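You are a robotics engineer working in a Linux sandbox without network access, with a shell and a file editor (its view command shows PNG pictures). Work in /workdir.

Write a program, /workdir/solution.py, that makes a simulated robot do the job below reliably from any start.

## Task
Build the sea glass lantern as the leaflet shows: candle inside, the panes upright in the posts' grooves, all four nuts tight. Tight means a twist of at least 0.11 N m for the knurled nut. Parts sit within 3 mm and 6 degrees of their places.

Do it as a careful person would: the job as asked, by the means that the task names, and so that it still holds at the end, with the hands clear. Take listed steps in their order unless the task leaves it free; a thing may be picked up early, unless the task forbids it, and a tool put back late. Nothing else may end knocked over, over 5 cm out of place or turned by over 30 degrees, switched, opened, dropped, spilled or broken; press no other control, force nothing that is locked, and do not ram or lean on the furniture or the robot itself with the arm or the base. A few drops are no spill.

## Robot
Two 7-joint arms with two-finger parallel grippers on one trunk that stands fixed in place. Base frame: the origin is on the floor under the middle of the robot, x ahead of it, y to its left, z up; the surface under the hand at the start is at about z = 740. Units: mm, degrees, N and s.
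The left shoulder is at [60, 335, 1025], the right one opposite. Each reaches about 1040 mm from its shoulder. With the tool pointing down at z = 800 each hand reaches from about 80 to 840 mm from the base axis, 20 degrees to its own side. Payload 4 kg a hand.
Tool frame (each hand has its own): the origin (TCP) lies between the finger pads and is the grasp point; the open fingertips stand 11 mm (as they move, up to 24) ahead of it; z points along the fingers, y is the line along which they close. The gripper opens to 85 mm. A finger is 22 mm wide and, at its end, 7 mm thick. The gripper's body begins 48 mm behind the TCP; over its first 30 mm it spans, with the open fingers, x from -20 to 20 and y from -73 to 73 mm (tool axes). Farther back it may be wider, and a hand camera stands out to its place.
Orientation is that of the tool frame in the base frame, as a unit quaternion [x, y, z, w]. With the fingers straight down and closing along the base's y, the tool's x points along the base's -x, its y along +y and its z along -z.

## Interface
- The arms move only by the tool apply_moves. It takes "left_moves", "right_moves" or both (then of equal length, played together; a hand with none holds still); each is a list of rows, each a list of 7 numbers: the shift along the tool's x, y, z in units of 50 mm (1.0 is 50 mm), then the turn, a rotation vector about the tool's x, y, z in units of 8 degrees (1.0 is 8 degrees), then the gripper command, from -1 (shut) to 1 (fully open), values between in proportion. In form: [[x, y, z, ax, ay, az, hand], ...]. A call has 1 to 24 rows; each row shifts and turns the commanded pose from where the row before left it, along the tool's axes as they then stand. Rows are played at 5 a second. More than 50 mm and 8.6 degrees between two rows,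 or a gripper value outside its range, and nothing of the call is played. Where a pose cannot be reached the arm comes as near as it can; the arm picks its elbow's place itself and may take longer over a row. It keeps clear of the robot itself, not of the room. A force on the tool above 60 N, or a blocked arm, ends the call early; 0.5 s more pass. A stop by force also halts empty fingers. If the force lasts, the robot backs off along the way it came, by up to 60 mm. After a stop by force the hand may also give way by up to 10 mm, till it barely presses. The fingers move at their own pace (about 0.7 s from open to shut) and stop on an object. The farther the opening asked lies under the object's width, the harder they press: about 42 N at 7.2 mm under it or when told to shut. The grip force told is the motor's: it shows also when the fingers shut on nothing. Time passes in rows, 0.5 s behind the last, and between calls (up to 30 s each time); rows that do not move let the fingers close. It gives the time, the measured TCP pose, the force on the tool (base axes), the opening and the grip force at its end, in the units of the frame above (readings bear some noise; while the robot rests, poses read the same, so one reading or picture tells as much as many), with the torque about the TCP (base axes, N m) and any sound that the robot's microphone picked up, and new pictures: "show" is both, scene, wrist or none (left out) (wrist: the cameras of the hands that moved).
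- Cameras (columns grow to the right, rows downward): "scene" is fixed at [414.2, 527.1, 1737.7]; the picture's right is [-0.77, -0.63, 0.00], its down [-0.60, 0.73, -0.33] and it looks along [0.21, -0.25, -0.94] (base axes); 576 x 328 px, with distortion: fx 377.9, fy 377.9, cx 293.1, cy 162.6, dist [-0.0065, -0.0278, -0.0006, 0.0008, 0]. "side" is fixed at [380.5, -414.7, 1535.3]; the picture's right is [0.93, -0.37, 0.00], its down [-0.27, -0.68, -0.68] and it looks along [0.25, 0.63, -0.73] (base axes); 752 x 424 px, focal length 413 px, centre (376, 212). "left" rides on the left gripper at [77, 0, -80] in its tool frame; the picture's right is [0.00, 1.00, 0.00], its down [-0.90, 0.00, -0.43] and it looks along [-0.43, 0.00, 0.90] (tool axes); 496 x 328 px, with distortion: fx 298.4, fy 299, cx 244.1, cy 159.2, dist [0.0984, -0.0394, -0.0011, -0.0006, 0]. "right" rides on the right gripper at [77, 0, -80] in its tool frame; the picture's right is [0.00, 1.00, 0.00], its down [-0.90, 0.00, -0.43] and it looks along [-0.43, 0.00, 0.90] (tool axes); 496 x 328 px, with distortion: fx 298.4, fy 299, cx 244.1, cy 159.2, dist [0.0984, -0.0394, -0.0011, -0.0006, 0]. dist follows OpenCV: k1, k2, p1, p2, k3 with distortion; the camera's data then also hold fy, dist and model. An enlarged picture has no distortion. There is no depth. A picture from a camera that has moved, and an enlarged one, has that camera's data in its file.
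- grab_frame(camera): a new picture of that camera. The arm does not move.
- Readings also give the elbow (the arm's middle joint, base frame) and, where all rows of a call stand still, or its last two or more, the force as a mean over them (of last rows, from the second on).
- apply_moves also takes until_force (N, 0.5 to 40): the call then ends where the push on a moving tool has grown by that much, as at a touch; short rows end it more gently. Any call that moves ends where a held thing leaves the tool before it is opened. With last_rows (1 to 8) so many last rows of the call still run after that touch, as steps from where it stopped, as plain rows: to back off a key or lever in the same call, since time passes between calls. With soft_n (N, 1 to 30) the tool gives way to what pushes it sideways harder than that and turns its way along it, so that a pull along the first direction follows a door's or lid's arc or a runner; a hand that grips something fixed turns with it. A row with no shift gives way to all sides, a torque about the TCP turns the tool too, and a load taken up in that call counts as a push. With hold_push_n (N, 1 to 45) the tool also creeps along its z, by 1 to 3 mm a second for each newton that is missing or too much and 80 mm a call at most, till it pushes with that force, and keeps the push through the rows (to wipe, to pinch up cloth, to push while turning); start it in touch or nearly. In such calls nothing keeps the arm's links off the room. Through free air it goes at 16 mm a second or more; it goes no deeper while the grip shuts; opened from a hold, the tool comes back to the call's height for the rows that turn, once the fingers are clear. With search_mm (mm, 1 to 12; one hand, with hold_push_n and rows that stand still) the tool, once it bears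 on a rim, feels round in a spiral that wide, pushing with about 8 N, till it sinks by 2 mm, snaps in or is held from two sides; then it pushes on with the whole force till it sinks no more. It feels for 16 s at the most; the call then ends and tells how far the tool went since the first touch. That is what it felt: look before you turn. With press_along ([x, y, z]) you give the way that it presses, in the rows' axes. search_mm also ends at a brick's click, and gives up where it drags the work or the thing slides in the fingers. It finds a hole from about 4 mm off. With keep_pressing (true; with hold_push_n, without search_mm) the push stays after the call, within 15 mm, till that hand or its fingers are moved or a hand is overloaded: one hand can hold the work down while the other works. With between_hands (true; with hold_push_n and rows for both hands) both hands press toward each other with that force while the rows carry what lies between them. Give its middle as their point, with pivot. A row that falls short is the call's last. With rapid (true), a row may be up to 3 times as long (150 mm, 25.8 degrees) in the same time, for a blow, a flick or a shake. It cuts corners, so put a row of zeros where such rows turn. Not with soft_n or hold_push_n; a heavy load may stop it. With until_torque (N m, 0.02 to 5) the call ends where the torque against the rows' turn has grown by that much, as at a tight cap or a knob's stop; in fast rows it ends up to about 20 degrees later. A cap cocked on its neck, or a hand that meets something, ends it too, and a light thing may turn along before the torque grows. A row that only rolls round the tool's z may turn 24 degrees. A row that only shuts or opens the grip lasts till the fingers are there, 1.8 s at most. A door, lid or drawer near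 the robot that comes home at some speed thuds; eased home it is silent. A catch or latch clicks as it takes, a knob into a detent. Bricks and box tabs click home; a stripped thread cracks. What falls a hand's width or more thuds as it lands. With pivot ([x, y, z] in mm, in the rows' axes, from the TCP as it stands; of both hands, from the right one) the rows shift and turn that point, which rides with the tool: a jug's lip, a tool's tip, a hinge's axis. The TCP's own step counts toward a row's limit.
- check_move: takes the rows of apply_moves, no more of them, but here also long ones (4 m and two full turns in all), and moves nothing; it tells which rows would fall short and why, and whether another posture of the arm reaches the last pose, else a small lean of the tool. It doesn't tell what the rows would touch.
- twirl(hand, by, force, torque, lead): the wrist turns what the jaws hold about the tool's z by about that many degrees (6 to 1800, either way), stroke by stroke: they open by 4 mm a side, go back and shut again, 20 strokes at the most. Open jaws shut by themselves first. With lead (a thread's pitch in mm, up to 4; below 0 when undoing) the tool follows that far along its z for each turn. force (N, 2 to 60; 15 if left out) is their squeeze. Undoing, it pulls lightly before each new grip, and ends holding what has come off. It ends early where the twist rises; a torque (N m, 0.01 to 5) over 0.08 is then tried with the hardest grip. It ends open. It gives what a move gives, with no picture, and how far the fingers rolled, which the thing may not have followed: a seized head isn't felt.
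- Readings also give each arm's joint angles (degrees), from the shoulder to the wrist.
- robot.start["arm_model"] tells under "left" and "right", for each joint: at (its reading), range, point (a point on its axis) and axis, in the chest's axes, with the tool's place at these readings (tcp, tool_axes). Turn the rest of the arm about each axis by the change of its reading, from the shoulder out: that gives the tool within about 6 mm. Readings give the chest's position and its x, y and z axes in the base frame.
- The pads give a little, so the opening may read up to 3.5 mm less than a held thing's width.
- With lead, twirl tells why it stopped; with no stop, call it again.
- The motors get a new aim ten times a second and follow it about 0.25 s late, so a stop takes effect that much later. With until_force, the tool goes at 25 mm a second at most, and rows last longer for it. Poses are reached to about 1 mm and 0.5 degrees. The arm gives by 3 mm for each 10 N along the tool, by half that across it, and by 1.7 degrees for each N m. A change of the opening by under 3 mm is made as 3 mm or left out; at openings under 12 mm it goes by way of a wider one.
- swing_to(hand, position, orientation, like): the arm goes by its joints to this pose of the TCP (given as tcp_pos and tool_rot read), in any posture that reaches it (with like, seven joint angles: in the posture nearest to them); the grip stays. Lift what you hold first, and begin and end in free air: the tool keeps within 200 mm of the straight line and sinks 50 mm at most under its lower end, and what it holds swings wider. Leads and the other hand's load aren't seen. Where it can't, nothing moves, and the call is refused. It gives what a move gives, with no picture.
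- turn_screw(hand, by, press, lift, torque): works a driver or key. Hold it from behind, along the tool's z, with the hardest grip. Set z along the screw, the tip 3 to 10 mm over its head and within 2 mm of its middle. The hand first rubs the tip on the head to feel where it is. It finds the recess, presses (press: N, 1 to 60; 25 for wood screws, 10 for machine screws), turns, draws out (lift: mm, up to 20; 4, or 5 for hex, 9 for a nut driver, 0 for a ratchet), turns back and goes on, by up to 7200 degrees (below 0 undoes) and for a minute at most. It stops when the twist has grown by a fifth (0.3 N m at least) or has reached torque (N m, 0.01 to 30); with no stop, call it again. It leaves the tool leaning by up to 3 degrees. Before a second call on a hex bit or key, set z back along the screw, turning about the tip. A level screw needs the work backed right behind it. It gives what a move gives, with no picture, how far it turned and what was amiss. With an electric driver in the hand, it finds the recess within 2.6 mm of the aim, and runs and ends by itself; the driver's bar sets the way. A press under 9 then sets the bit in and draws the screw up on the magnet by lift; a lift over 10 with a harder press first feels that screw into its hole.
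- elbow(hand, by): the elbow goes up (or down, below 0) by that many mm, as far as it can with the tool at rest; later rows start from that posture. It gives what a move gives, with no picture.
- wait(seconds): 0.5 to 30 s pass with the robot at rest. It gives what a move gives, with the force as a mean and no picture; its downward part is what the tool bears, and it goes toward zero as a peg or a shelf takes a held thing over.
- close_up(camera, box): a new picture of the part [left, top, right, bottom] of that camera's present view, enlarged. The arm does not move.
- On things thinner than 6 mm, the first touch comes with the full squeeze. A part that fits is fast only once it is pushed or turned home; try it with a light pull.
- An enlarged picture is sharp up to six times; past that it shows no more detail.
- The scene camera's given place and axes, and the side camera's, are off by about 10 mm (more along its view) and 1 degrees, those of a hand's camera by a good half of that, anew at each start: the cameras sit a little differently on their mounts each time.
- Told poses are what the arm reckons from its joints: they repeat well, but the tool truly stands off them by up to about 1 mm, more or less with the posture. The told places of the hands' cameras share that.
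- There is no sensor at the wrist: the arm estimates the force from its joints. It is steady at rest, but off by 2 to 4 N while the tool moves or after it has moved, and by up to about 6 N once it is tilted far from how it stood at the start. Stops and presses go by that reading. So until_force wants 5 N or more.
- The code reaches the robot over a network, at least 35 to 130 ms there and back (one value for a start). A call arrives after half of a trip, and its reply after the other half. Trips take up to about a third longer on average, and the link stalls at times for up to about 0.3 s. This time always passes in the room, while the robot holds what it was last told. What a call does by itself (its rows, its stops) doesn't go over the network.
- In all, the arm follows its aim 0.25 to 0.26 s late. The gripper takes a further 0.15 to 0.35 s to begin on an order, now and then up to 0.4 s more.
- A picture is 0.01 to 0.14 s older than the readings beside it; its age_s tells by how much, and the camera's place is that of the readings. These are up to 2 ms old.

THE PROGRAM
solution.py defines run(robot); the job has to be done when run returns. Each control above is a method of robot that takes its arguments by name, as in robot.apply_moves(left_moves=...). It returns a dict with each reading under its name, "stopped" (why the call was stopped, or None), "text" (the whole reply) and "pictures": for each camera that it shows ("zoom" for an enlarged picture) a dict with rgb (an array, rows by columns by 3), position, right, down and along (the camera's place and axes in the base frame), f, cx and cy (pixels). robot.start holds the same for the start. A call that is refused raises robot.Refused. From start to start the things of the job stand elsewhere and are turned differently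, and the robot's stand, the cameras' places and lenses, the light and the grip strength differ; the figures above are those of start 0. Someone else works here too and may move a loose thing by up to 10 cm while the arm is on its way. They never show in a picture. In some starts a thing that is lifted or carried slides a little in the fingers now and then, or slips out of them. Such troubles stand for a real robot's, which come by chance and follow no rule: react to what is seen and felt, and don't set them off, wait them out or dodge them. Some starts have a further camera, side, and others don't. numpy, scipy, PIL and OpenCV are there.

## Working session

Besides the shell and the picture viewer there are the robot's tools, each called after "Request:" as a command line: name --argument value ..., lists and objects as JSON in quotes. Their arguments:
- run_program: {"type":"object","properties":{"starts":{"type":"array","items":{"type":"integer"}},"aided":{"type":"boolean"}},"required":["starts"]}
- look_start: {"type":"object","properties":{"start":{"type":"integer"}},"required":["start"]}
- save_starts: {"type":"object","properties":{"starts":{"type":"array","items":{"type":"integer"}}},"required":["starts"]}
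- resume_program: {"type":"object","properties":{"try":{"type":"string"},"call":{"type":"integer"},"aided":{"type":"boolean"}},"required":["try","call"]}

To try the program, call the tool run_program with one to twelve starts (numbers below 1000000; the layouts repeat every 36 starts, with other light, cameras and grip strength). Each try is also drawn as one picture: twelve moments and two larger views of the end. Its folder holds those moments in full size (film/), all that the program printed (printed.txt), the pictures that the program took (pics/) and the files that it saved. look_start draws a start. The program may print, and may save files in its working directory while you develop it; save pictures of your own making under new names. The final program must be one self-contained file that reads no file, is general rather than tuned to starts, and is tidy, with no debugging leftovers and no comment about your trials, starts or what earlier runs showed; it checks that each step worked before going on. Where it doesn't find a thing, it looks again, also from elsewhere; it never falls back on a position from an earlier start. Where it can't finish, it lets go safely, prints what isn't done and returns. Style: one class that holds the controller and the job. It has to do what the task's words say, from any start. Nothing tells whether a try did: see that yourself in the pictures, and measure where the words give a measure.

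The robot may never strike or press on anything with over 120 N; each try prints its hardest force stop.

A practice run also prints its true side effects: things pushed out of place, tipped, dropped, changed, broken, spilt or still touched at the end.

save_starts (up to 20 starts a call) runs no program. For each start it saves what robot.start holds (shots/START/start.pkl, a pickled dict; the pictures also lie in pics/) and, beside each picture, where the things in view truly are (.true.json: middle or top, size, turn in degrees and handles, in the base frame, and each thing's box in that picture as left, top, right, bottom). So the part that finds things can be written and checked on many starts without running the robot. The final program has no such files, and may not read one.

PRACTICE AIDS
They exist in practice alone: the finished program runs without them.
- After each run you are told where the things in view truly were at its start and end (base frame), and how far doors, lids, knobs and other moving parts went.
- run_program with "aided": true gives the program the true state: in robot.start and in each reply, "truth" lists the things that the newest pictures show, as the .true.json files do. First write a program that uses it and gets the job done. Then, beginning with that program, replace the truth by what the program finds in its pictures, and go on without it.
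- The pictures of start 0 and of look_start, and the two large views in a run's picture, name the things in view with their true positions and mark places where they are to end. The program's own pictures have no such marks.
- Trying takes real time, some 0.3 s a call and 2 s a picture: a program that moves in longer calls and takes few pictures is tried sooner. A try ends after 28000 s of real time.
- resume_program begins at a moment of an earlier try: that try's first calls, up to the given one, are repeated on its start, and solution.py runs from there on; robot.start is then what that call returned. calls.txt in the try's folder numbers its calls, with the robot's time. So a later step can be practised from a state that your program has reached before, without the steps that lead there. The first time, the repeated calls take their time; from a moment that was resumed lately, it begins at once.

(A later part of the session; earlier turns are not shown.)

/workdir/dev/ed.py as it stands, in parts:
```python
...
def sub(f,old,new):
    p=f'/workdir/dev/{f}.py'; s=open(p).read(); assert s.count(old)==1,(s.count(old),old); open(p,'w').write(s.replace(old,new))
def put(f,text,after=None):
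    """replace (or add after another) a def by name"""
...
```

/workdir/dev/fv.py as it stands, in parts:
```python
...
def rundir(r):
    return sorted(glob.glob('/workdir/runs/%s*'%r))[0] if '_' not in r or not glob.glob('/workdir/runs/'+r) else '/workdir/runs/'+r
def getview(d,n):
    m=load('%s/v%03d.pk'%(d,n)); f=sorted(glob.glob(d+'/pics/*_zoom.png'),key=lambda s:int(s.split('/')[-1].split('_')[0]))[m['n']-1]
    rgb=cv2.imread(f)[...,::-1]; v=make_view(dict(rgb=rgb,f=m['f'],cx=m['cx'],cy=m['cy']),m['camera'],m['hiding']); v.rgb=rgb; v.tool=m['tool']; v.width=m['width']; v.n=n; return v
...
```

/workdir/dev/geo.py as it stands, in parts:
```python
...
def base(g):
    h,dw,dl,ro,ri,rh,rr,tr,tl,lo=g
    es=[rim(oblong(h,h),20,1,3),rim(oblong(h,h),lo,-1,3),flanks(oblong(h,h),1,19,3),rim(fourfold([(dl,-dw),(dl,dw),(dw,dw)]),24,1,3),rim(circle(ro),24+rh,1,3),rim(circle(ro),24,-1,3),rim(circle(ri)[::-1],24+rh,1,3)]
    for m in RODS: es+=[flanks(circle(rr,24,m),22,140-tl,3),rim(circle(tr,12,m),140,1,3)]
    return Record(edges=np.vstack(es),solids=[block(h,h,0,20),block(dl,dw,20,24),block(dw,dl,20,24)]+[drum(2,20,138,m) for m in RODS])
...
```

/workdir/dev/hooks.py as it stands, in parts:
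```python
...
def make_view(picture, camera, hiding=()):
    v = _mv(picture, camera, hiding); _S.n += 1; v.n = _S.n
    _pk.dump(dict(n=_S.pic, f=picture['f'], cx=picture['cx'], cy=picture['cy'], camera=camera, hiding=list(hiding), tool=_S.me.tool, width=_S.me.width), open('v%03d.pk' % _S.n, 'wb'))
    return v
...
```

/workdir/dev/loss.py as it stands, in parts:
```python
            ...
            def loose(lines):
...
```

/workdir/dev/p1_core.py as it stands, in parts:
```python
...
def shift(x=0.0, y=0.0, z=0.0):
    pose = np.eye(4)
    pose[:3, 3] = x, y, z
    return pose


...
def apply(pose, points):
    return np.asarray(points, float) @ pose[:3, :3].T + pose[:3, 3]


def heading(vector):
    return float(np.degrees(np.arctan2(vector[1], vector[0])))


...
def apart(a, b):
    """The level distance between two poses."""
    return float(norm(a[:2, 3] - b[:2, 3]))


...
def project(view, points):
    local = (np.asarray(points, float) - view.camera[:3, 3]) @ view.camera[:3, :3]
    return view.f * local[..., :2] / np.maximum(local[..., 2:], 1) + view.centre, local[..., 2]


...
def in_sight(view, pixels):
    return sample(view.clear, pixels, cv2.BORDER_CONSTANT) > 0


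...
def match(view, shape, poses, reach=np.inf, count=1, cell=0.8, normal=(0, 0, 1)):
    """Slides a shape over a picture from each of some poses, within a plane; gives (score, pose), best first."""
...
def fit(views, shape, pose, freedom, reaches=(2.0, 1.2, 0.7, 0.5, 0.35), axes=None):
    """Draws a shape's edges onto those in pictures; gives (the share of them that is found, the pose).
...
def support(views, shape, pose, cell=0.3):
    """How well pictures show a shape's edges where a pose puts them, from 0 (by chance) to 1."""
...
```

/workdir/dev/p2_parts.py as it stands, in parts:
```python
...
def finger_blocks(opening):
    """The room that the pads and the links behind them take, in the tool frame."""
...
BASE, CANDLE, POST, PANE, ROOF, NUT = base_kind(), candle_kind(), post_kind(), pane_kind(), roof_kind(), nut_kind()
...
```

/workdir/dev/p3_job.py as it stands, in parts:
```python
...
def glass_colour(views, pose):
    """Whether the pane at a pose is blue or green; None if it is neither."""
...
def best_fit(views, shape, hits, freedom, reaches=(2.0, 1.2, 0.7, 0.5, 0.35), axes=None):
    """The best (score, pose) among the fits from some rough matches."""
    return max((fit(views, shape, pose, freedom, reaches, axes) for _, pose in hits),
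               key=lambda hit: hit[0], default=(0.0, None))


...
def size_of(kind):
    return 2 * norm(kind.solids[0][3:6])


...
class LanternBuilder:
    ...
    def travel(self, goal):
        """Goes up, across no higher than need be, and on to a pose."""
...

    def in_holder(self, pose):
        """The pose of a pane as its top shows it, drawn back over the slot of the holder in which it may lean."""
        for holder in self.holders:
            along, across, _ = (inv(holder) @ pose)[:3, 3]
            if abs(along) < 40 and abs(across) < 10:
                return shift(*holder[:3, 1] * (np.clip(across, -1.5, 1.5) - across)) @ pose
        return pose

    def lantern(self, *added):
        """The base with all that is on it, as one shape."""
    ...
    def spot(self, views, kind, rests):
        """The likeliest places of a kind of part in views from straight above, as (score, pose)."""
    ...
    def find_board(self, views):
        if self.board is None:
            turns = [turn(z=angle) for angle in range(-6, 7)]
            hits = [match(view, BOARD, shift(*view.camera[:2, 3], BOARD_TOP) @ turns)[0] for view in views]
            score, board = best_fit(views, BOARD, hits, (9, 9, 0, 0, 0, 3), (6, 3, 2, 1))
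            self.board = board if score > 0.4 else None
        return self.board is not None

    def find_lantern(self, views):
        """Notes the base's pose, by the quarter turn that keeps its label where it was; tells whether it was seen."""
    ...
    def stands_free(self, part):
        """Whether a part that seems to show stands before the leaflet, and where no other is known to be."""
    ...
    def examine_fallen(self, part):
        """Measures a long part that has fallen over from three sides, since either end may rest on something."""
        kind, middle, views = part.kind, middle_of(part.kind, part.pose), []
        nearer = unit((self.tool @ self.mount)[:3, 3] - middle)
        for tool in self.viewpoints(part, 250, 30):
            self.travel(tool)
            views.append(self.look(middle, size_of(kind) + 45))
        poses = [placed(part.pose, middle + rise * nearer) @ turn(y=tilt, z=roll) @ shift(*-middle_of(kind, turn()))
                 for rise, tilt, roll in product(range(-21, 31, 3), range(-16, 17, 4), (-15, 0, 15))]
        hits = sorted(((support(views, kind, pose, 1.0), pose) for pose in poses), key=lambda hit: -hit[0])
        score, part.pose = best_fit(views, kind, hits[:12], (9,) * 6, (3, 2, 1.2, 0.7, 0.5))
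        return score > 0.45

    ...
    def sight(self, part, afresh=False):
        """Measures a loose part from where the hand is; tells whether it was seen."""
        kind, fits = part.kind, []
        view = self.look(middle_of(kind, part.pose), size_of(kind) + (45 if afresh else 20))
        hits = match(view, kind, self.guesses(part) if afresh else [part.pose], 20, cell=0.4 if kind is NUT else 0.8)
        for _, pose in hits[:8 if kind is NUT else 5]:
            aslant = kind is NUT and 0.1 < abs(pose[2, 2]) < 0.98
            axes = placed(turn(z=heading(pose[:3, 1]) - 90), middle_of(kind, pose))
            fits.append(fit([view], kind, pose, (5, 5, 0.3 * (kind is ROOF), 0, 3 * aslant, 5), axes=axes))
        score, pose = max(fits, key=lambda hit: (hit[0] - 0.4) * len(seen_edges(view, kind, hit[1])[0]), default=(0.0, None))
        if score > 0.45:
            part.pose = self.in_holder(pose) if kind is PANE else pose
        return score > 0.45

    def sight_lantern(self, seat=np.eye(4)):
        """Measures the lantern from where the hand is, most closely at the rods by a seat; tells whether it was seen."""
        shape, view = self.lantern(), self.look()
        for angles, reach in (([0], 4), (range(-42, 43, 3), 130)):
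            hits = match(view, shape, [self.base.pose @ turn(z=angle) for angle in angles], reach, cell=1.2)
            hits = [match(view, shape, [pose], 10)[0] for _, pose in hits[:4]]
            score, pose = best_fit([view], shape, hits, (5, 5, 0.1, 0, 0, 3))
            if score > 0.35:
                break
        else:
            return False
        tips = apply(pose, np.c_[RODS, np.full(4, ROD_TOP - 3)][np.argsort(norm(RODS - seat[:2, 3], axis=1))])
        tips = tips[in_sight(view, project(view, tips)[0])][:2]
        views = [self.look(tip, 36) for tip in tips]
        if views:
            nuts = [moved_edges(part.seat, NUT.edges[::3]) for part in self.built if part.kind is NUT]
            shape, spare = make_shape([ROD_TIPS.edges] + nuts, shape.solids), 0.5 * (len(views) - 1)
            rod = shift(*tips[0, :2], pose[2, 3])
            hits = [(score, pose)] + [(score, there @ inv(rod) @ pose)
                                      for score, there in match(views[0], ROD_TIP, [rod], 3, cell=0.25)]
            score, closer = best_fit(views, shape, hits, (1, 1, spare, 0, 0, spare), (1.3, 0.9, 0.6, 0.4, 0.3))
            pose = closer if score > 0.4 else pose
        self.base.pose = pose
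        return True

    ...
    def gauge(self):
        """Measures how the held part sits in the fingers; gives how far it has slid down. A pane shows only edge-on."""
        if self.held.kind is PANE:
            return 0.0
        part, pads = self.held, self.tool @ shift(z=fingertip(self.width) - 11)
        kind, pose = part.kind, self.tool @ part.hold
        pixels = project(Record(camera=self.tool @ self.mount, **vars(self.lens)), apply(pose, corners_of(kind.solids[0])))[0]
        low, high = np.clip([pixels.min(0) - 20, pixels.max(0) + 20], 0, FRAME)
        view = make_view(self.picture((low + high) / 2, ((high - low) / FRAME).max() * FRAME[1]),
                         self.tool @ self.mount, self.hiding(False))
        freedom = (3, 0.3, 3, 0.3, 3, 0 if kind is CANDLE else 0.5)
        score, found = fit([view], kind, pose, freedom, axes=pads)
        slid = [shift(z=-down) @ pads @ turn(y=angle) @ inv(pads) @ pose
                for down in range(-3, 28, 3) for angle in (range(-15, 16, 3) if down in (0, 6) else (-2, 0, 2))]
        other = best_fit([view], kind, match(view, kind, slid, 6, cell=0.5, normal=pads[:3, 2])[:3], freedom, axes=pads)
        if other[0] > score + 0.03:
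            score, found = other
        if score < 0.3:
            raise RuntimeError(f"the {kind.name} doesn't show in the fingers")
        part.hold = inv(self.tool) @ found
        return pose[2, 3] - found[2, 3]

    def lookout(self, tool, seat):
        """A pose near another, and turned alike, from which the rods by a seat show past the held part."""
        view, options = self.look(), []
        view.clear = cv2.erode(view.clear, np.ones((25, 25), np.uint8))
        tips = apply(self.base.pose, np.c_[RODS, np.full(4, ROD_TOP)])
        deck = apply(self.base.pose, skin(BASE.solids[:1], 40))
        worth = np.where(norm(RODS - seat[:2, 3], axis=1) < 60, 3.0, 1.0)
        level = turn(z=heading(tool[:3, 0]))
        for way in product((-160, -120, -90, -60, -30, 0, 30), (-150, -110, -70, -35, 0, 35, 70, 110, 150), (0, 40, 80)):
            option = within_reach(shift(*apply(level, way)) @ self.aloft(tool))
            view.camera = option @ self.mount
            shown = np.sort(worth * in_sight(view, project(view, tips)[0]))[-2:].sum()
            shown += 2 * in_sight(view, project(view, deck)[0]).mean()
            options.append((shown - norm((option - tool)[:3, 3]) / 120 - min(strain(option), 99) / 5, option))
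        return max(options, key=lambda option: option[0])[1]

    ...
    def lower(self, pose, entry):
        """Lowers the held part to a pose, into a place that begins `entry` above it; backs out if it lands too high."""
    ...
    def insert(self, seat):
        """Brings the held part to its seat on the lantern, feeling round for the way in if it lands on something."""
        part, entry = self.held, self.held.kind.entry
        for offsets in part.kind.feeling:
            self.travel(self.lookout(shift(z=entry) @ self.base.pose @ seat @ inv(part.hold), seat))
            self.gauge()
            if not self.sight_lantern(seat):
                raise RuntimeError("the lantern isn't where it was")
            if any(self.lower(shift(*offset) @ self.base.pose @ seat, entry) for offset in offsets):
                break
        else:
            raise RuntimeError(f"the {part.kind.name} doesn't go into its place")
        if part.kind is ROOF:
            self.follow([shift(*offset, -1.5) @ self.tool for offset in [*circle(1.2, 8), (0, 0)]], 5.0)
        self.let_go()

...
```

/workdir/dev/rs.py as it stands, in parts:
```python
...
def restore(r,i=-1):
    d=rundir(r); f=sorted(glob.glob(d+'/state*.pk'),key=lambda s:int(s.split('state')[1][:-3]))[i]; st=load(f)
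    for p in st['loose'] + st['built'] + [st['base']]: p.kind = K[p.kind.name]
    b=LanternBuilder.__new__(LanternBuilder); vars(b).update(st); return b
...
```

```bash
cd /workdir/dev; cat rs.py hooks.py build.py ed.py; cat dry.py | head -80; cat mv.sh lg.sh; cat nl.py
```

```text
from fv import *
import time
K = {k.name: k for k in (BASE, CANDLE, POST, PANE, ROOF, NUT)}
def restore(r,i=-1):
    d=rundir(r); f=sorted(glob.glob(d+'/state*.pk'),key=lambda s:int(s.split('state')[1][:-3]))[i]; st=load(f)
    for p in st['loose'] + st['built'] + [st['base']]: p.kind = K[p.kind.name]
    b=LanternBuilder.__new__(LanternBuilder); vars(b).update(st); return b
if __name__=='__main__':
  for r,n,k,i in (('027_start113',37,'candle',1),('027_start114',37,'candle',1),('027_start116',37,'candle',1),('027_start114',49,'candle',2),('027_start116',56,'candle',-1),('027_start113',456,'post',-1),('027_start114',494,'post',-1)):
    b=restore(r,i); v=getview(rundir(r),n); b.look=lambda *a:v
    p=[p for p in b.loose if p.kind.name==k][0]; t=time.time(); ok=b.sight(p,True)
    print(r,n,ok,'%.2f'%support([v],p.kind,p.pose),p.pose[:3,3].round(),'%.0f %.0f'%(heading(p.pose[:3,2]),tilt_of(p.pose)),end=' ')
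    if n==494:
        v=getview(rundir(r),495); print(b.sight(p),'%.2f'%support([v],p.kind,p.pose),p.pose[:3,3].round(),tilt_of(p.pose),end=' ')
    b.take=lambda p,pl:print('cost %.1f pitch %.0f goal tilt %.0f'%(pl.cost,180-tilt_of(pl.grip),tilt_of(pl.goal)),end=' '); b.set_down=lambda g:0
    try: b.shift_over(p)
    except RuntimeError as e: print(e,end='')
    print('%.1fs'%(time.time()-t))


# ======== DEV HOOKS
import pickle as _pk, time as _tm, traceback as _tb
np.set_printoptions(precision=2, suppress=True, linewidth=200)
_S = Record(n=0, log=None, clock=0, t0=_tm.time(), truth=[], fits=[], depth=0)
def _log(*a):
    if _S.log is None: _S.log = open('log.txt', 'w')
    print('%6.1f' % _S.clock + ' ' * _S.depth, *a, file=_S.log, flush=True)
def _ps(P): return 'None' if P is None else '%s y%.1f t%.1f' % (P[:3, 3], heading(P[:3, 2 if 20 < tilt_of(P) < 160 else 0]), tilt_of(P))
_mv, _fit = make_view, fit
def make_view(picture, camera, hiding=()):
    v = _mv(picture, camera, hiding); _S.n += 1; v.n = _S.n
    _pk.dump(dict(n=_S.pic, f=picture['f'], cx=picture['cx'], cy=picture['cy'], camera=camera, hiding=list(hiding), tool=_S.me.tool, width=_S.me.width), open('v%03d.pk' % _S.n, 'wb'))
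    return v
def fit(views, shape, pose, *a, **k):
    s, P = _fit(views, shape, pose, *a, **k); _S.fits.append(([v.n for v in views], shape, s, P, pose)); return s, P
class _Robot:
    def __init__(s, r): s.r = r; s.start = r.start; s.Refused = r.Refused; _S.pic = 0; _S.calls = 0
    def __getattr__(s, name):
        def f(**k):
            r = getattr(s.r, name)(**k); _S.clock = r.get('clock', _S.clock); _S.calls += 1
            if name == 'close_up':
                _S.pic += 1; _S.truth = r.get('truth') or []
            if 'left_tcp_pos' in r:
                txt = ' | '.join(l.replace('the force on the tool changed by as much as was asked', 'TOUCH') for l in r['text'].split('\n') if not l.startswith(('left_', 'right_', 'clock', 'chest', 'left joints', 'right joints')))
                _log('.%d' % _S.calls, name[:5], len(k.get('left_moves', [])), {a: b for a, b in k.items() if a in ('until_force', 'until_torque', 'torque')} or '', np.array(r['left_tcp_pos']), 'F', r['left_contact_force'], 'T', r['left_ft_torque'], 'w', r['left_grip_width'], r['left_grasp_force'], np.round(r['left_joint angles']).astype(int).tolist(), txt)
            return r
        return f
def _wrap(name):
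    fn = getattr(LanternBuilder, name)
    def g(self, *a, **k):
        _S.me = self; n0 = len(_S.fits); part = a[0] if a and hasattr(a[0], 'kind') else self.held
        before = part.hold.copy() if name == 'gauge' else self.base.pose if name == 'sight_lantern' else None
        if name in ('mount_part',):
            _pk.dump({k: v for k, v in vars(self).items() if k not in ('robot', 'troubles')}, open('state%d.pk' % _S.calls, 'wb'))
        if name not in _QUIET: _log('>', name, part.kind.name if part else getattr(a[0], 'name', '') if a else '', 'rt%.0f' % (_tm.time() - _S.t0))
        _S.depth += 1; r = None
        try:
            r = fn(self, *a, **k); return r
        except RuntimeError as e:
            _log('!!', name, e); raise
        finally:
            _S.depth -= 1
            best = {}
            for vs, shape, s, P, P0 in _S.fits[n0:]:
                key = (tuple(vs), id(shape))
                if key not in best or s > best[key][2]: best[key] = (vs, shape, s, P, P0)
            del _S.fits[n0:]
            if name not in ('survey',):
                for vs, shape, s, P, P0 in best.values():
                    nm = getattr(shape, 'name', '?'); T = [t for t in _S.truth if (nm if nm != '?' else 'base') in t['name']]
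                    T = min(T, key=lambda t: norm(np.array(t['centre'][:2]) - P[:2, 3])) if T else None
                    if name != 'sight_built' or s < 0.6: _log('=', name, nm, 'v', vs, '%.2f' % s, _ps(P), *(('TRUE', T['centre'][:2], T['foot_top_z'][0], T.get('yaw'), T.get('tilt')) if T else ()))
                    _pk.dump((vs, shape.edges.astype(np.float32), shape.solids, s, P, P0, name, nm), open('fits.pk', 'ab'))
            if name == 'survey':
                _log('= base', _ps(self.base.pose))
                for p in self.loose: _log('= loose', p.kind.name, p.colour, _ps(p.pose))
            if name == 'plan': _log('= plan', r and ('%.1f' % r.cost, 'pick', _ps(part.pose @ r.lean @ r.grip), 'place', _ps(r.goal @ r.grip), 'lean', turn_of(r.lean)[0].round()))
            if name == 'gauge':
                c = apply(inv(before), (0, 0, 13)); _log('= slid', part.kind.name, apply(part.hold, c) - (0, 0, 13), turn_of(part.hold @ inv(before)), 'foot', (part.hold - before)[:3, 3])
            if name == 'sight_built':
                c = (self.base.pose @ part.seat)[:2, 3]; T = [t for t in _S.truth if part.kind.name in t['name'] and norm(t['centre'][:2] - c) < 20]; b = [t['yaw'] for t in _S.truth if 'base' in t['name']]
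                _log('= off', part.kind.name, r, middle_of(part.kind, inv(self.base.pose @ part.seat) @ part.pose)[:2], turn_of(inv(self.base.pose @ part.seat) @ part.pose), 'TRUE', [(t['foot_top_z'][0], wrap(t['yaw'] - b[0], 90), t['tilt']) for t in T if b])
            if name == 'sight_lantern': _log('= moved', (self.base.pose - before)[:3, 3], '%.2f' % turn_of(self.base.pose @ inv(before))[2], r)
    setattr(LanternBuilder, name, g)
_QUIET = ('sight', 'gauge', 'plan', 'sight_lantern', 'sight_nut', 'sight_built')
for _n in 'calibrate survey examine sight sight_lantern read_label gauge plan take insert set_down shift_over draw_base_near mount_part sight_nut tighten empty_hand examine_fallen sight_built square_posts'.split():
    if hasattr(LanternBuilder, _n): _wrap(_n)
_run = run
def run(robot):
    try: _run(_Robot(robot))
    except Exception: print(_tb.format_exc()[-400:])
    print('clock', _S.clock, 'real %.0f' % (_tm.time() - _S.t0), 'pics', _S.n)
import sys
parts=[open(f'/workdir/dev/{n}.py').read() for n in ('p1_core','p2_parts','p3_job')]
src=parts[0]+''.join(p.split('\n',1)[1] for p in parts[1:])
for extra in sys.argv[1:]: src+=open(f'/workdir/dev/{extra}.py').read()
open('/workdir/solution.py','w').write(src); compile(src,'solution.py','exec'); print(len(src.split('\n')),'lines')
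import re
def sub(f,old,new):
    p=f'/workdir/dev/{f}.py'; s=open(p).read(); assert s.count(old)==1,(s.count(old),old); open(p,'w').write(s.replace(old,new))
def put(f,text,after=None):
    """replace (or add after another) a def by name"""
    p=f'/workdir/dev/{f}.py'; s=open(p).read(); text=text.strip('\n')+'\n'
    ind,name=re.match(r'( *)def (\w+)',text).groups()
    def span(n):
        m=re.search(r'^%sdef %s\(.*\n(?:(?:%s +.*|)\n)*'%(ind,n,ind),s,re.M)
        return m and (m.start(),m.start()+len(m.group().rstrip('\n'))+1)
    if span(name): a,b=span(name); s=s[:a]+text+s[b:]
    else: a,b=span(after); s=s[:b]+('\n' if ind else '\n\n')+text+s[b:]
    open(p,'w').write(s)
def drop(f,name,ind='    '):
    p=f'/workdir/dev/{f}.py'; s=open(p).read()
    m=re.search(r'^%sdef %s\(.*\n(?:(?:%s +.*|)\n)*'%(ind,name,ind),s,re.M); open(p,'w').write(s[:m.start()]+s[m.end():])
A,B,C='p1_core','p2_parts','p3_job'
"""kinematic dry run on all layouts with vision stubbed"""
import sys,json,glob,pickle,time; sys.path.insert(0,'/workdir/dev')
from vt import NOM
from p3_job import *
def things(s):
    T={}
    for f in glob.glob(f'/workdir/shots/{s}/pics/*.true.json'):
        j=json.load(open(f))
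        for t in (j if isinstance(j,list) else j['things']): T[(t['name'],tuple(t['centre']))]=t
    return list(T.values())
class Dry(LanternBuilder):
    def __init__(s,n):
        super().__init__(Record(Refused=ZeroDivisionError,start=pickle.load(open(f'/workdir/shots/{n}/start.pkl','rb')))); s.T=things(n); s.out=[]; s.n=0
    def get_ready(s): s.tool=placed(downward(0,10),(470,330,1020))
    def calibrate(s): s.mount=NOM; s.lens=Record(f=298.4,centre=np.array([244.,159]))
    def follow(s,poses,step,**k): s.n+=len(s.rows(s.tool,poses,step))+2.5; s.tool=poses[-1]; s.width=max(s.opening,s.w if hasattr(s,'w') else 0); return True
    def picture(s,*a): return dict(rgb=np.zeros((324,496,3)),f=302.9,cx=248,cy=162)
    def survey(s,*a,**k):
        if s.board is not None: raise KeyError('resurvey')
        c=min(t['centre'] for t in s.T if 'post' in t['name']); s.board=shift(c[0]+105,c[1]-165,752)
        for t in s.T:
            for k in (BASE,CANDLE,POST,PANE,ROOF,NUT):
                if k.name in t['name']:
                    P=shift(*t['centre'][:2],t['foot_top_z'][0])@turn(z=90 if k is PANE else t.get('yaw') or 0)
                    if k is NUT:
                        P=P@turn(z=-90)@turn(y=t.get('tilt',0)); P=shift(z=max(740,t['foot_top_z'][0])-apply(P,k.edges[:,:3])[:,2].min())@P
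                    if k is BASE: s.base.pose=P
                    else: s.loose.append(Record(kind=k,pose=P,colour=t['name'].split()[0] if k is PANE else None))
        s.holders=[p.pose for p in s.loose if p.kind is PANE]; s.b0=s.base.pose
    def sight(s,*a,**k): return True
    sight_lantern=gauge=read_label=sight
    def examine_built(s,p): return np.eye(4)
    def raise_elbow(s): pass
    def attempt(s,f,*a): return f(*a)
    def square_posts(s): pass
    def tighten(s,part,*a):
        rod=part.seat[:2,3]
        t=placed(downward(0),apply(s.base.pose,(*rod,133+26+18)))
        if strain(t)==np.inf: s.out.append('NUTFAR%.0f'%norm(wrist_of(t)))
    def plan(s,part,*a):
        r=super().plan(part,*a); s.w=part.kind.width
        if not r or sys._getframe(2).f_code.co_name=="<genexpr>": return r
        s.out.append(part.kind.name[:2]+('%.0f/%.0f'%(r.cost,180-tilt_of(r.grip))+('L%.0f'%abs(turn_of(r.lean)[0]) if abs(turn_of(r.lean)[0])>1 else '') if r else '--')); return r
if __name__=='__main__':
  for n in map(int,sys.argv[1:]) if sys.argv[1:] else range(36):
    d=Dry(n); t0=time.time()
    try: d.assemble()
    except (RuntimeError,KeyError) as e: d.out.append('FAIL %s'%e)
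    print(n,'d%.0f>%.0f'%(apart(d.b0,d.base.pose),norm(d.base.pose[:2,3]-SHOULDER[:2])),' '.join(d.out),'%.0fs %.0fs'%(d.n/5,time.time()-t0),flush=True)
#!/bin/bash
# mv.sh cols width "RUN v v" "RUN v" ...
c=$1; w=$2; shift 2; i=0
for a in "$@"; do set -- $a; r=$1; shift; python3 /workdir/dev/fv.py $r $c $w $@; cp /workdir/tmp/a.png /workdir/tmp/m$i.png; i=$((i+1)); done
python3 -c "
from PIL import Image
I=[Image.open('/workdir/tmp/m%d.png'%k) for k in range($i)]; c=Image.new('RGB',(max(a.width for a in I),sum(a.height for a in I))); y=0
for a in I: c.paste(a,(0,y)); y+=a.height
c.save('/workdir/tmp/a.png')"
#!/bin/bash
# lg.sh RUN from to
sed -n "$2,$3p" /workdir/runs/$1/log.txt | sed 's/; the commanded.*//; s/ T \[[^]]*\]//; s/np.float64//; s/stopped in row/row/; s/ (left hand)//; s/  */ /g; s/\[-\?[0-9]*\(, -\?[0-9]*\)\{6\}\]//; s/until_force/uf/' | cut -c1-${4:-170}
from rs import *
import re,p3_job
np.set_printoptions(precision=1,suppress=True)
V=lambda s: np.array(list(map(float,s.split())))
_f=p3_job.fit; last=[]
def f2(*a,**k):
    r=_f(*a,**k); last.append((r[0],a[2],r[1],a[0],a[1])); return r
_b=p3_job.best_fit
def b2(*a,**k):
    r=_b(*a,**k); last.append((r[0],a[2][0][1],r[1],a[0],a[1])); return r
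p3_job.best_fit=b2
def cases(pats):
  for f in sorted(sum([glob.glob(f'/workdir/runs/{a}/log.txt') for a in pats],[])):
    r=f.split('/')[-2]; k=-1; on=False
    for l in open(f):
        if '> mount_part' in l: k+=1
        if '> insert nut' in l: on=True; vs=[]; old=[]
        if not on: continue
        m=re.search(r'= sight_lantern \? v \[(.*?)\] (\S+) \[(.*?)\] y(\S+)',l)
        if m: vs.append(eval('['+m[1]+']')); old.append((float(m[2]),shift(*V(m[3]))@turn(z=float(m[4]))))
        m=re.search(r'= sight_nut nut v \[.*?\] \S+ \[(.*?)\]',l)
        if m and vs:
            on=False; b=restore(r,k); true=V(m[1])
            for p in b.built:
                if p.kind is NUT: p.seat=shift(*p.seat[:2,3],NUT_HOME)
            seat=min((shift(*rod,133) for rod in RODS),key=lambda s:norm((b.base.pose@s)[:2,3]-true[:2]))
            yield r,b,seat,vs[0]+vs[1],true,old
if __name__=='__main__':
  E=[]
  for r,b,seat,vs,true,old in cases(sys.argv[1:]):
    it=iter(vs); b.look=lambda *a:getview(rundir(r),next(it)); del last[:]
    try: b.sight_lantern(seat)
    except StopIteration: continue
    o=old[1][1] if old[1][0]>0.4 else old[0][1]
    e=[(P@seat)[:2,3]-true[:2] for P in (o,last[-1][1],b.base.pose)]; E.append([norm(x) for x in e]+[last[-2][0],last[-1][0]])
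    if max(E[-1][0],E[-1][2])>1.0: print(r[9:],vs,*e,'%.2f %.2f'%(last[-2][0],last[-1][0]),'z %.1f'%b.base.pose[2,3])
  E=np.array(E); print(len(E),'rms',np.sqrt((E**2).mean(0)).round(2).tolist(),E.min(0).round(2).tolist(),E.max(0))
```

```bash
cd /workdir; cat dev/fv.py; ls runs | tail -14; grep -n "candle" runs/032_start208/log.txt | head -20 | cut -c1-200; dev/mv.sh 3 496 "032_start208 23 24 25" "032_start210 104 208 234"
```

```text
"""fv.py RUN [cols width] v1 v2 ... : views with their fits drawn"""
import sys; sys.path.insert(0,'/workdir/dev')
from vt import *
from p3_job import *
def rundir(r):
    return sorted(glob.glob('/workdir/runs/%s*'%r))[0] if '_' not in r or not glob.glob('/workdir/runs/'+r) else '/workdir/runs/'+r
def getview(d,n):
    m=load('%s/v%03d.pk'%(d,n)); f=sorted(glob.glob(d+'/pics/*_zoom.png'),key=lambda s:int(s.split('/')[-1].split('_')[0]))[m['n']-1]
    rgb=cv2.imread(f)[...,::-1]; v=make_view(dict(rgb=rgb,f=m['f'],cx=m['cx'],cy=m['cy']),m['camera'],m['hiding']); v.rgb=rgb; v.tool=m['tool']; v.width=m['width']; v.n=n; return v
def getfits(d):
    out=[]
    with open(d+'/fits.pk','rb') as f:
        while True:
            try: out.append(pickle.load(f))
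            except EOFError: return out
if __name__=='__main__':
    d=rundir(sys.argv[1]); cols,w=int(sys.argv[2]),int(sys.argv[3]); F=getfits(d); ims=[]; names=[]
    for a in sys.argv[4:]:
        n=int(a.rstrip('r')); v=getview(d,n); mine=[f for f in F if n in f[0]] if a[-1]!='r' else []
        ims.append(draw(v,[(Record(edges=f[1].astype(float),solids=f[2],all_round=False),f[4]) for f in mine],2,v.rgb.copy())); names.append('%d '%n+' '.join('%s %.2f'%(f[7],f[3]) for f in mine))
    mont(ims,cols,w,names=names)
031_start169
031_start177
032_start200
032_start201
032_start202
032_start203
032_start204
032_start205
032_start206
032_start207
032_start208
032_start209
032_start210
032_start211
18:  32.0  > examine candle rt150
20:  62.2   = sight candle v [11] 0.93 [749.58 369.95 752.  ] y-0.9 t0.0
31:  62.2 = loose candle None [749.58 369.95 752.  ] y-0.9 t0.0
55:  83.5 > mount_part candle rt193
57:  83.5  > examine candle rt194
59:  86.8   = sight candle v [23] 0.93 [749.31 369.8  752.  ] y-0.5 t0.0
61:  86.8  > take candle rt199
63:  92.0   = sight candle v [24] 0.43 [749.43 370.33 752.  ] y-0.6 t0.0
64:  92.0   !! take the candle isn't where it was
65:  92.0  !! mount_part the candle isn't where it was
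77: 110.5  > examine candle rt250
79: 141.1   = sight candle v [32] 0.93 [749.19 369.34 752.  ] y-0.6 t0.0
90: 141.1 = loose candle None [749.19 369.34 752.  ] y-0.6 t0.0
101: 146.5 > mount_part candle rt270
103: 146.5  > examine candle rt271
105: 150.6   = sight candle v [40] 0.94 [749.21 369.59 752.  ] y-0.2 t0.0
107: 150.6  > take candle rt274
109: 155.7   = sight candle v [41] 0.43 [749.52 369.84 752.  ] y-0.0 t0.0
110: 155.7   !! take the candle isn't where it was
111: 155.7  !! mount_part the candle isn't where it was
```

View /workdir/tmp/a.png

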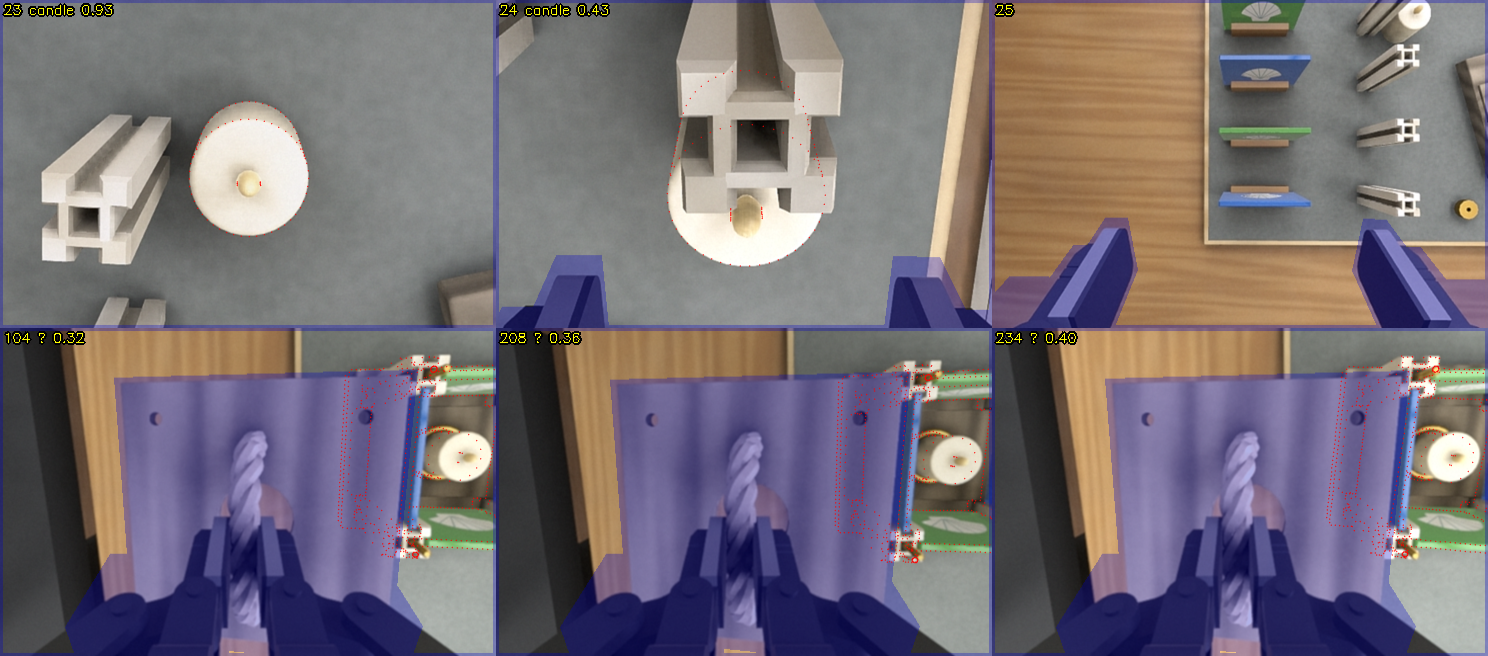

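```bash
cd /workdir/dev; python3 - <<'EOF'
from ed import *
put(C,'''
    def hiding(self, part=None):
        """The corners of what covers the hand camera's view: the fingers and their load, or what stands over a part."""
        things = [apply(self.tool, corners_of(solid, (1, 0.5, 1))) for solid in finger_blocks(self.width)[:8]]
        if part:
            top = self.outline(part)[:, 2].max() + 5
            things += [points[points[:, 2] > top] for points in map(self.outline, self.loose + self.built)]
        elif self.held:
            things += [apply(self.tool @ self.held.hold, corners_of(solid, 2)) for solid in self.held.kind.solids]
        return [points for points in things if len(points)]
''')
put(C,'''
    def outline(self, part):
        """Points along the edges of a part, whether it is held, on the lantern or loose."""
        pose = self.base.pose @ part.seat if any(part is other for other in self.built) else part.pose
        return apply(self.tool @ part.hold if part is self.held else pose, part.kind.edges[:, :3])
''',after='in_holder')
put(C,'''
    def look(self, point=None, size=None, part=None):
        """The hand camera's whole view, or its enlarged view of so many mm round a point, which may be a part's."""
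        camera = self.tool @ self.mount
        if point is None:
            return make_view(self.picture(), camera, self.hiding())
        pixel, depth = project(Record(camera=camera, **vars(self.lens)), point)
        return make_view(self.picture(pixel, self.lens.f * size / max(depth, 1)), camera, self.hiding(part))
''')
sub(C,"size_of(kind) + (45 if afresh else 20))","size_of(kind) + (45 if afresh else 20), part)")
sub(C,"views.append(self.look(middle, size_of(kind) + 45))","views.append(self.look(middle, size_of(kind) + 45, part))")
sub(C,"self.hiding(False))","self.hiding(part))")
put(A,'''
def corners_of(solid, margin=0.0):
    return np.array(solid[:3]) + np.array(list(product((-1, 1), repeat=3))) * np.add(solid[3:6], margin)
''')
EOF
grep -n "hiding\|load=" p3_job.py x_*.py hooks.py dry.py | cut -c1-150
cat > /tmp/t1.py <<'EOF'
import sys; sys.path.insert(0,'/workdir/dev')
from rs import *
def feed(b,r,ns):
    it=iter(ns)
    def picture(*a):
        v=getview(rundir(r),next(it)); return dict(rgb=v.rgb,f=v.f,cx=v.centre[0]+.5,cy=v.centre[1]+.5)
    v=getview(rundir(r),ns[0]); b.tool,b.width,b.picture=v.tool,v.width,picture
if __name__=='__main__':
  for r,n in (('032_start208',24),('026_start100',23)):
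    b=restore(r,0); p=[p for p in b.loose if p.kind is CANDLE][0]; feed(b,r,[n,n]); P=p.pose.copy()
    print(b.sight(p),(p.pose-P)[:3,3].round(2)); v=b.look(p.pose[:3,3],50,p); print(support([v],CANDLE,p.pose))
EOF
cp /tmp/t1.py feed.py; python3 feed.py; grep -n "sight_lantern\|moved" ../runs/032_start210/log.txt | sed -n '/v \[104\]/,$p' | head -24 | cut -c1-140
```

```text
p3_job.py:256:    def hiding(self, part=None):
p3_job.py:276:            return make_view(self.picture(), camera, self.hiding())
p3_job.py:278:        return make_view(self.picture(pixel, self.lens.f * size / max(depth, 1)), camera, self.hiding(part))
p3_job.py:514:                         self.tool @ self.mount, self.hiding(part))
hooks.py:12:def make_view(picture, camera, hiding=()):
hooks.py:13:    v = _mv(picture, camera, hiding); _S.n += 1; v.n = _S.n
hooks.py:14:    _pk.dump(dict(n=_S.pic, f=picture['f'], cx=picture['cx'], cy=picture['cy'], camera=camera, hiding=list(hiding), tool=_S.me.tool, width
True [-0.12  0.39 -0.  ]
0.8890388384965091
True [-0.69  0.24 -0.  ]
0.8786251107722031
334: 399.5   = sight_lantern ? v [104] 0.32 [596.93 297.34 752.45] y88.3 t0.0
335: 399.5   = moved [0. 0. 0.] 0.00 False
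367: 462.7  = sight_lantern ? v [113] 0.60 [603.78 297.08 752.04] y88.5 t0.0
368: 462.7  = sight_lantern ? v [114, 115] 0.83 [603.77 296.98 752.37] y88.3 t0.0
369: 462.7  = moved [-0.05  0.04  0.37] 0.07 True
394: 486.6   = sight_lantern ? v [125] 0.36 [600.84 296.06 752.37] y85.4 t0.0
395: 486.6   = sight_lantern ? v [126, 127] 0.53 [601.67 295.76 751.97] y85.7 t0.0
396: 486.6   = moved [-2.1  -1.22 -0.4 ] -2.61 True
404: 496.9   = sight_lantern ? v [130] 0.37 [600.89 299.36 751.97] y91.3 t0.0
405: 496.9   = sight_lantern ? v [131, 132] 0.69 [601.82 299.07 751.25] y91.4 t0.0
406: 496.9   = moved [ 0.16  3.31 -0.72] 5.64 True
432: 533.8   = sight_lantern ? v [135] 0.33 [598.85 293.41 751.24] y82.8 t0.0
433: 533.8   = moved [0. 0. 0.] 0.00 False
465: 593.4  = sight_lantern ? v [144] 0.60 [603.77 297.5  752.04] y88.5 t0.0
466: 593.4  = sight_lantern ? v [145, 146] 0.83 [603.72 297.47 752.13] y88.4 t0.0
467: 593.4  = moved [-1.1   0.53  0.13] 0.29 True
492: 617.0   = sight_lantern ? v [156] 0.37 [600.98 296.04 752.14] y85.6 t0.0
493: 617.0   = sight_lantern ? v [157, 158] 0.57 [601.15 295.49 752.28] y85.6 t0.0
494: 617.0   = moved [-2.58 -1.98  0.15] -2.79 True
502: 627.5   = sight_lantern ? v [161] 0.29 [597.56 297.12 752.29] y88.2 t0.0
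503: 627.5   = moved [0. 0. 0.] -0.00 False
535: 689.6  = sight_lantern ? v [170] 0.60 [603.87 297.77 752.04] y88.5 t0.0
536: 689.6  = sight_lantern ? v [171, 172] 0.84 [603.61 297.64 752.13] y88.3 t0.0
537: 689.6  = moved [-1.45  0.44  0.13] 0.41 True
```

```bash
cd /workdir/dev; cat > /tmp/t2.py <<'EOF'
import sys; sys.path.insert(0,'/workdir/dev')
from feed import *
r='032_start210'; b=restore(r,-1); print(len(b.built), b.base.pose[:3,3].round(1), heading(b.base.pose[:,0]))
shape=b.lantern(); P=b.base.pose
ps=lambda h:'%.2f %s %.1f'%(h[0],h[1][:3,3].round(1),heading(h[1][:,0]))
for n in (104,125,130,135,208,234):
    v=getview(rundir(r),n)
    h=match(v,shape,[P],4,cell=1.2); h2=match(v,shape,[h[0][1]],10)
    print(n,'asis %.2f'%support([v],shape,P),'fit',ps(fit([v],shape,P,(5,5,.1,0,0,3))),'| m',ps(h[0]),'| m2',ps(h2[0]),'fit',ps(fit([v],shape,h2[0][1],(5,5,.1,0,0,3))))
EOF
python3 /tmp/t2.py
```

```text
9 [603.7 297.2 752.2] 88.38377591807888
104 asis 0.68 fit 0.70 [603.6 297.2 752.2] 88.1 | m 0.24 [602.8 298.1 752.2] 88.4 | m2 0.28 [603.4 297.6 752.2] 88.4 fit 0.71 [603.6 297.2 752.2] 88.1
125 asis 0.62 fit 0.68 [604.2 297.5 752.2] 88.2 | m 0.27 [604.  297.7 752.2] 88.4 | m2 0.29 [604.  298.  752.2] 88.4 fit 0.68 [604.3 297.6 752.2] 88.2
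130 asis 0.66 fit 0.67 [604.  297.1 752.2] 88.1 | m 0.25 [604.  297.5 752.2] 88.4 | m2 0.27 [604.  297.6 752.2] 88.4 fit 0.67 [604.  297.1 752.2] 88.1
135 asis 0.70 fit 0.68 [603.8 296.7 752.2] 88.1 | m 0.25 [604.1 296.9 752.2] 88.4 | m2 0.27 [603.5 297.  752.2] 88.4 fit 0.68 [603.8 296.7 752.2] 88.1
208 asis 0.67 fit 0.69 [604.2 297.2 752.2] 88.1 | m 0.26 [604.  298.1 752.2] 88.4 | m2 0.28 [604.  297.7 752.2] 88.4 fit 0.71 [604.2 297.4 752.2] 88.2
234 asis 0.69 fit 0.69 [604.2 297.1 752.2] 88.1 | m 0.26 [604.  297.9 752.2] 88.4 | m2 0.28 [604.  297.3 752.2] 88.4 fit 0.69 [604.2 297.1 752.2] 88.1
```

```bash
cd /workdir/dev; python3 - <<'EOF'
from ed import *
sub(C,'''    def lookout(self, tool, seat):
        """A pose near another, and turned alike, from which the rods by a seat show past the held part."""''','''    def lookout(self, tool, seat, tried):
        """A pose near another, best one not yet tried, from which the rods by a seat show past the held part."""''')
sub(C,'''            shown += 2 * in_sight(view, project(view, deck)[0]).mean()
''','''            shown += 2 * in_sight(view, project(view, deck)[0]).mean() - any(apart(option, pose) < 50 for pose in tried)
''')
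sub(C,'''        part, entry = self.held, self.held.kind.entry
        for offsets in part.kind.feeling:
            self.travel(self.lookout(shift(z=entry) @ self.base.pose @ seat @ inv(part.hold), seat))
            self.gauge()
            if not self.sight_lantern(seat):
                raise RuntimeError("the lantern isn't where it was")
            if any(self.lower(shift(*offset) @ self.base.pose @ seat, entry) for offset in offsets):
                break
''','''        part, entry, lookouts = self.held, self.held.kind.entry, []
        for offsets in part.kind.feeling:
            lookouts.append(self.lookout(shift(z=entry) @ self.base.pose @ seat @ inv(part.hold), seat, lookouts))
            self.travel(lookouts[-1])
            self.gauge()
            if self.sight_lantern(seat) and any(self.lower(shift(*way) @ self.base.pose @ seat, entry) for way in offsets):
                break
''')
sub(C,'''            score, pose = best_fit([view], shape, hits, (5, 5, 0.1, 0, 0, 3))''','''            score, pose = best_fit([view], shape, hits + [(0.0, self.base.pose)], (5, 5, 0.1, 0, 0, 3))''')
EOF
nproc; (python3 nl.py '030*' '026*' '032*' 2>&1 | tail -8) ; cat sc.py cov.py | head -60
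```

```text
2
111 [168, 169, 170] [ 1.2 -0.5] [ 0.7 -0.2] [ 0.3 -0.2] 0.54 0.79 z 753.2
60 [131, 132, 133] [1.1 0.8] [1.1 1.2] [0.2 0.9] 0.51 0.79 z 752.3
158 [137, 138, 139] [-0.3  0.6] [-0.3  0.2] [-1.2  0.7] 0.53 0.81 z 752.4
159 [165, 166, 167] [0.9 0.6] [0.9 0.6] [0.9 0.6] 0.66 0.88 z 752.4
160 [161, 162, 163] [1.3 0.4] [1.3 0.4] [ 0.3 -0. ] 0.47 0.81 z 752.6
160 [179, 180, 181] [1.8 0.6] [1.9 0.5] [0.7 0.2] 0.52 0.81 z 752.2
204 [155, 156, 157] [1. 0.] [ 0.8 -0.4] [ 1. -0.] 0.51 0.80 z 753.5
115 rms [0.59, 0.77, 0.51, 0.56, 0.83] [0.09, 0.03, 0.05, 0.45, 0.72] [1.9 2.  1.4 0.7 0.9]
import sys,re,glob,collections
import numpy as np
D=collections.defaultdict(list)
for f in sorted(sum([glob.glob(f'/workdir/runs/{a}/log.txt') for a in sys.argv[1:]],[])):
    for l in open(f):
        m=re.search(r'= (\w+) (\S+) v (\[.*?\]) ([-\d.]+)',l)
        if m: D[m[1],m[2],min(m[3].count(',')+1,2)].append((float(m[4]),f.split('/')[-2][9:]+m[3].split(',')[0].replace('[',':').strip(']')))
for k,v in sorted(D.items()):
    v.sort(); print(*k,'n',len(v),'med %.2f'%v[len(v)//2][0],' '.join('%.2f(%s)'%x for x in v[:6]))
from rs import *
def lying(b,x,y,tilt,side):
    P=turn(z=side)@turn(y=tilt)@shift(z=-7.5); return shift(x,y,b.ground((x,y),NUT)-apply(P,NUT.edges[:,:3])[:,2].min())@P
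def grippable(b,p):
    for bother,h in NUT.grips:
        t=p.pose@h
        if max(strain(t),strain(shift(z=36)@t))<np.inf and b.crowding(t,p)<np.inf: return True
    return False
if __name__=='__main__':
  b=restore(sys.argv[1]); rng=np.random.default_rng(0); print(b.base.pose[:3,3].round(),heading(b.base.pose[:3,0]))
  for x in range(840,480,-20):
    row=''
    for tilt in eval(sys.argv[2]):
        for y in range(600,-140,-25):
            p=Record(kind=NUT,pose=lying(b,x,y,tilt,rng.uniform(0,360))); b.loose=[p]
            row+='#' if b.clearance(apply(p.pose,NUT.edges[::4,:3]),p)<0 else '.' if grippable(b,p) else 'x'
        row+=' '
    print(x,row)
```

```bash
cd /workdir/dev; cat > sv.py <<'EOF'
from feed import *
for d in sorted(sum([glob.glob(f'/workdir/runs/{a}') for a in sys.argv[1:]],[])):
    r=d.split('/')[-1]; b=restore(r,0); b.misses=[]; views=[getview(d,n) for n in range(4,11)]; t=time.time()
    b.board=None; b.base.pose=None; ok=b.find_board(views) and b.find_lantern(views); out=[]; b.loose=[]
    for k in (ROOF,PANE,POST,CANDLE,NUT):
        s=[]
        for score,pose in b.spot(views,k,k.rests):
            p=Record(kind=k,pose=pose,colour=glass_colour(views,pose) if k is PANE else None)
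            if score>0.15 and (k is not PANE or p.colour) and b.stands_free(p):
                s.append('%.0f'%(100*score))
                if len(s)<=k.count: b.loose.append(p)
        out.append(k.name[:2]+' '+' '.join(s[k.count-1:k.count])+'|'+' '.join(s[k.count:k.count+1]))
    print(r[9:],ok,*out,'%.0fs'%(time.time()-t),sep='  ',flush=True)
EOF
(python3 sv.py '030*' > /tmp/sv1.txt &  python3 sv.py '032*' > /tmp/sv2.txt; wait); cat /tmp/sv1.txt /tmp/sv2.txt
```

```text
154  True  ro 85|45  pa 68|47  po 64|16  ca 91|  nu 87|17  31s
158  True  ro 81|51  pa 78|46  po 55|  ca 88|40  nu 88|  31s
159  True  ro 83|46  pa 80|  po 59|18  ca 95|  nu 76|  31s
160  True  ro 81|45  pa 79|  po 60|32  ca 91|  nu 81|  31s
162  True  ro 82|51  pa 80|  po 60|19  ca 91|45  nu 86|  33s
163  True  ro 84|42  pa 69|58  po 62|23  ca 93|  nu 90|20  30s
165  True  ro 82|46  pa 78|  po 58|  ca 89|  nu 76|  32s
166  True  ro 82|46  pa 79|  po 58|32  ca 92|42  nu 77|  29s
169  True  ro 82|51  pa 79|  po 59|  ca 92|  nu 78|  31s
171  True  ro 82|45  pa 78|  po 57|34  ca 94|45  nu 92|  30s
177  True  ro 84|46  pa 82|  po 60|32  ca 89|37  nu 78|  30s
178  True  ro 85|45  pa 68|46  po 61|17  ca 88|  nu 80|  31s
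200  True  ro 82|45  pa 77|59  po 54|19  ca 89|  nu 87|  32s
201  True  ro 82|45  pa 80|  po 55|16  ca 87|35  nu 70|  31s
202  True  ro 82|46  pa 81|  po 59|23  ca 91|41  nu 78|  32s
203  True  ro 83|51  pa 82|  po 59|  ca 91|  nu 83|25  31s
204  True  ro 83|45  pa 81|45  po 55|31  ca 88|  nu 77|  33s
205  True  ro 82|49  pa 80|  po 57|31  ca 91|  nu 73|23  31s
206  True  ro 81|45  pa 65|47  po 61|17  ca 90|  nu 39|  32s
207  True  ro 80|44  pa 77|  po 57|24  ca 92|45  nu 92|23  30s
208  True  ro 83|46  pa 79|33  po 60|16  ca 90|  nu 84|  31s
209  True  ro 82|45  pa 79|  po 60|25  ca 94|  nu 81|  31s
210  True  ro 82|45  pa 78|27  po 55|26  ca 91|38  nu 66|  31s
211  True  ro 83|46  pa 80|57  po 60|19  ca 97|19  nu 80|  31s
```

```bash
cd /workdir; grep "loose nut" runs/032_start206/log.txt | head -4;  grep "loose nut" runs/032_start210/log.txt | head -4; dev/mv.sh 4 400 "032_start206 4r 5r 6r 7r 8r 9r 10r"
```

```text
  65.2 = loose nut None [564.91 -79.7  752.  ] y3.2 t0.0
  65.2 = loose nut None [540.81 324.38 752.  ] y2.5 t0.0
  65.2 = loose nut None [446.85 165.31 740.  ] y4.0 t0.0
  65.2 = loose nut None [ 536.32 -182.31  744.09] y-93.2 t36.1
  59.9 = loose nut None [ 488.42 -119.29  752.  ] y3.1 t0.0
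  59.9 = loose nut None [ 563.39 -114.84  752.  ] y-0.4 t0.0
  59.9 = loose nut None [479.28 -54.32 752.  ] y3.1 t0.0
  59.9 = loose nut None [375.77 186.32 740.  ] y2.7 t0.0
```

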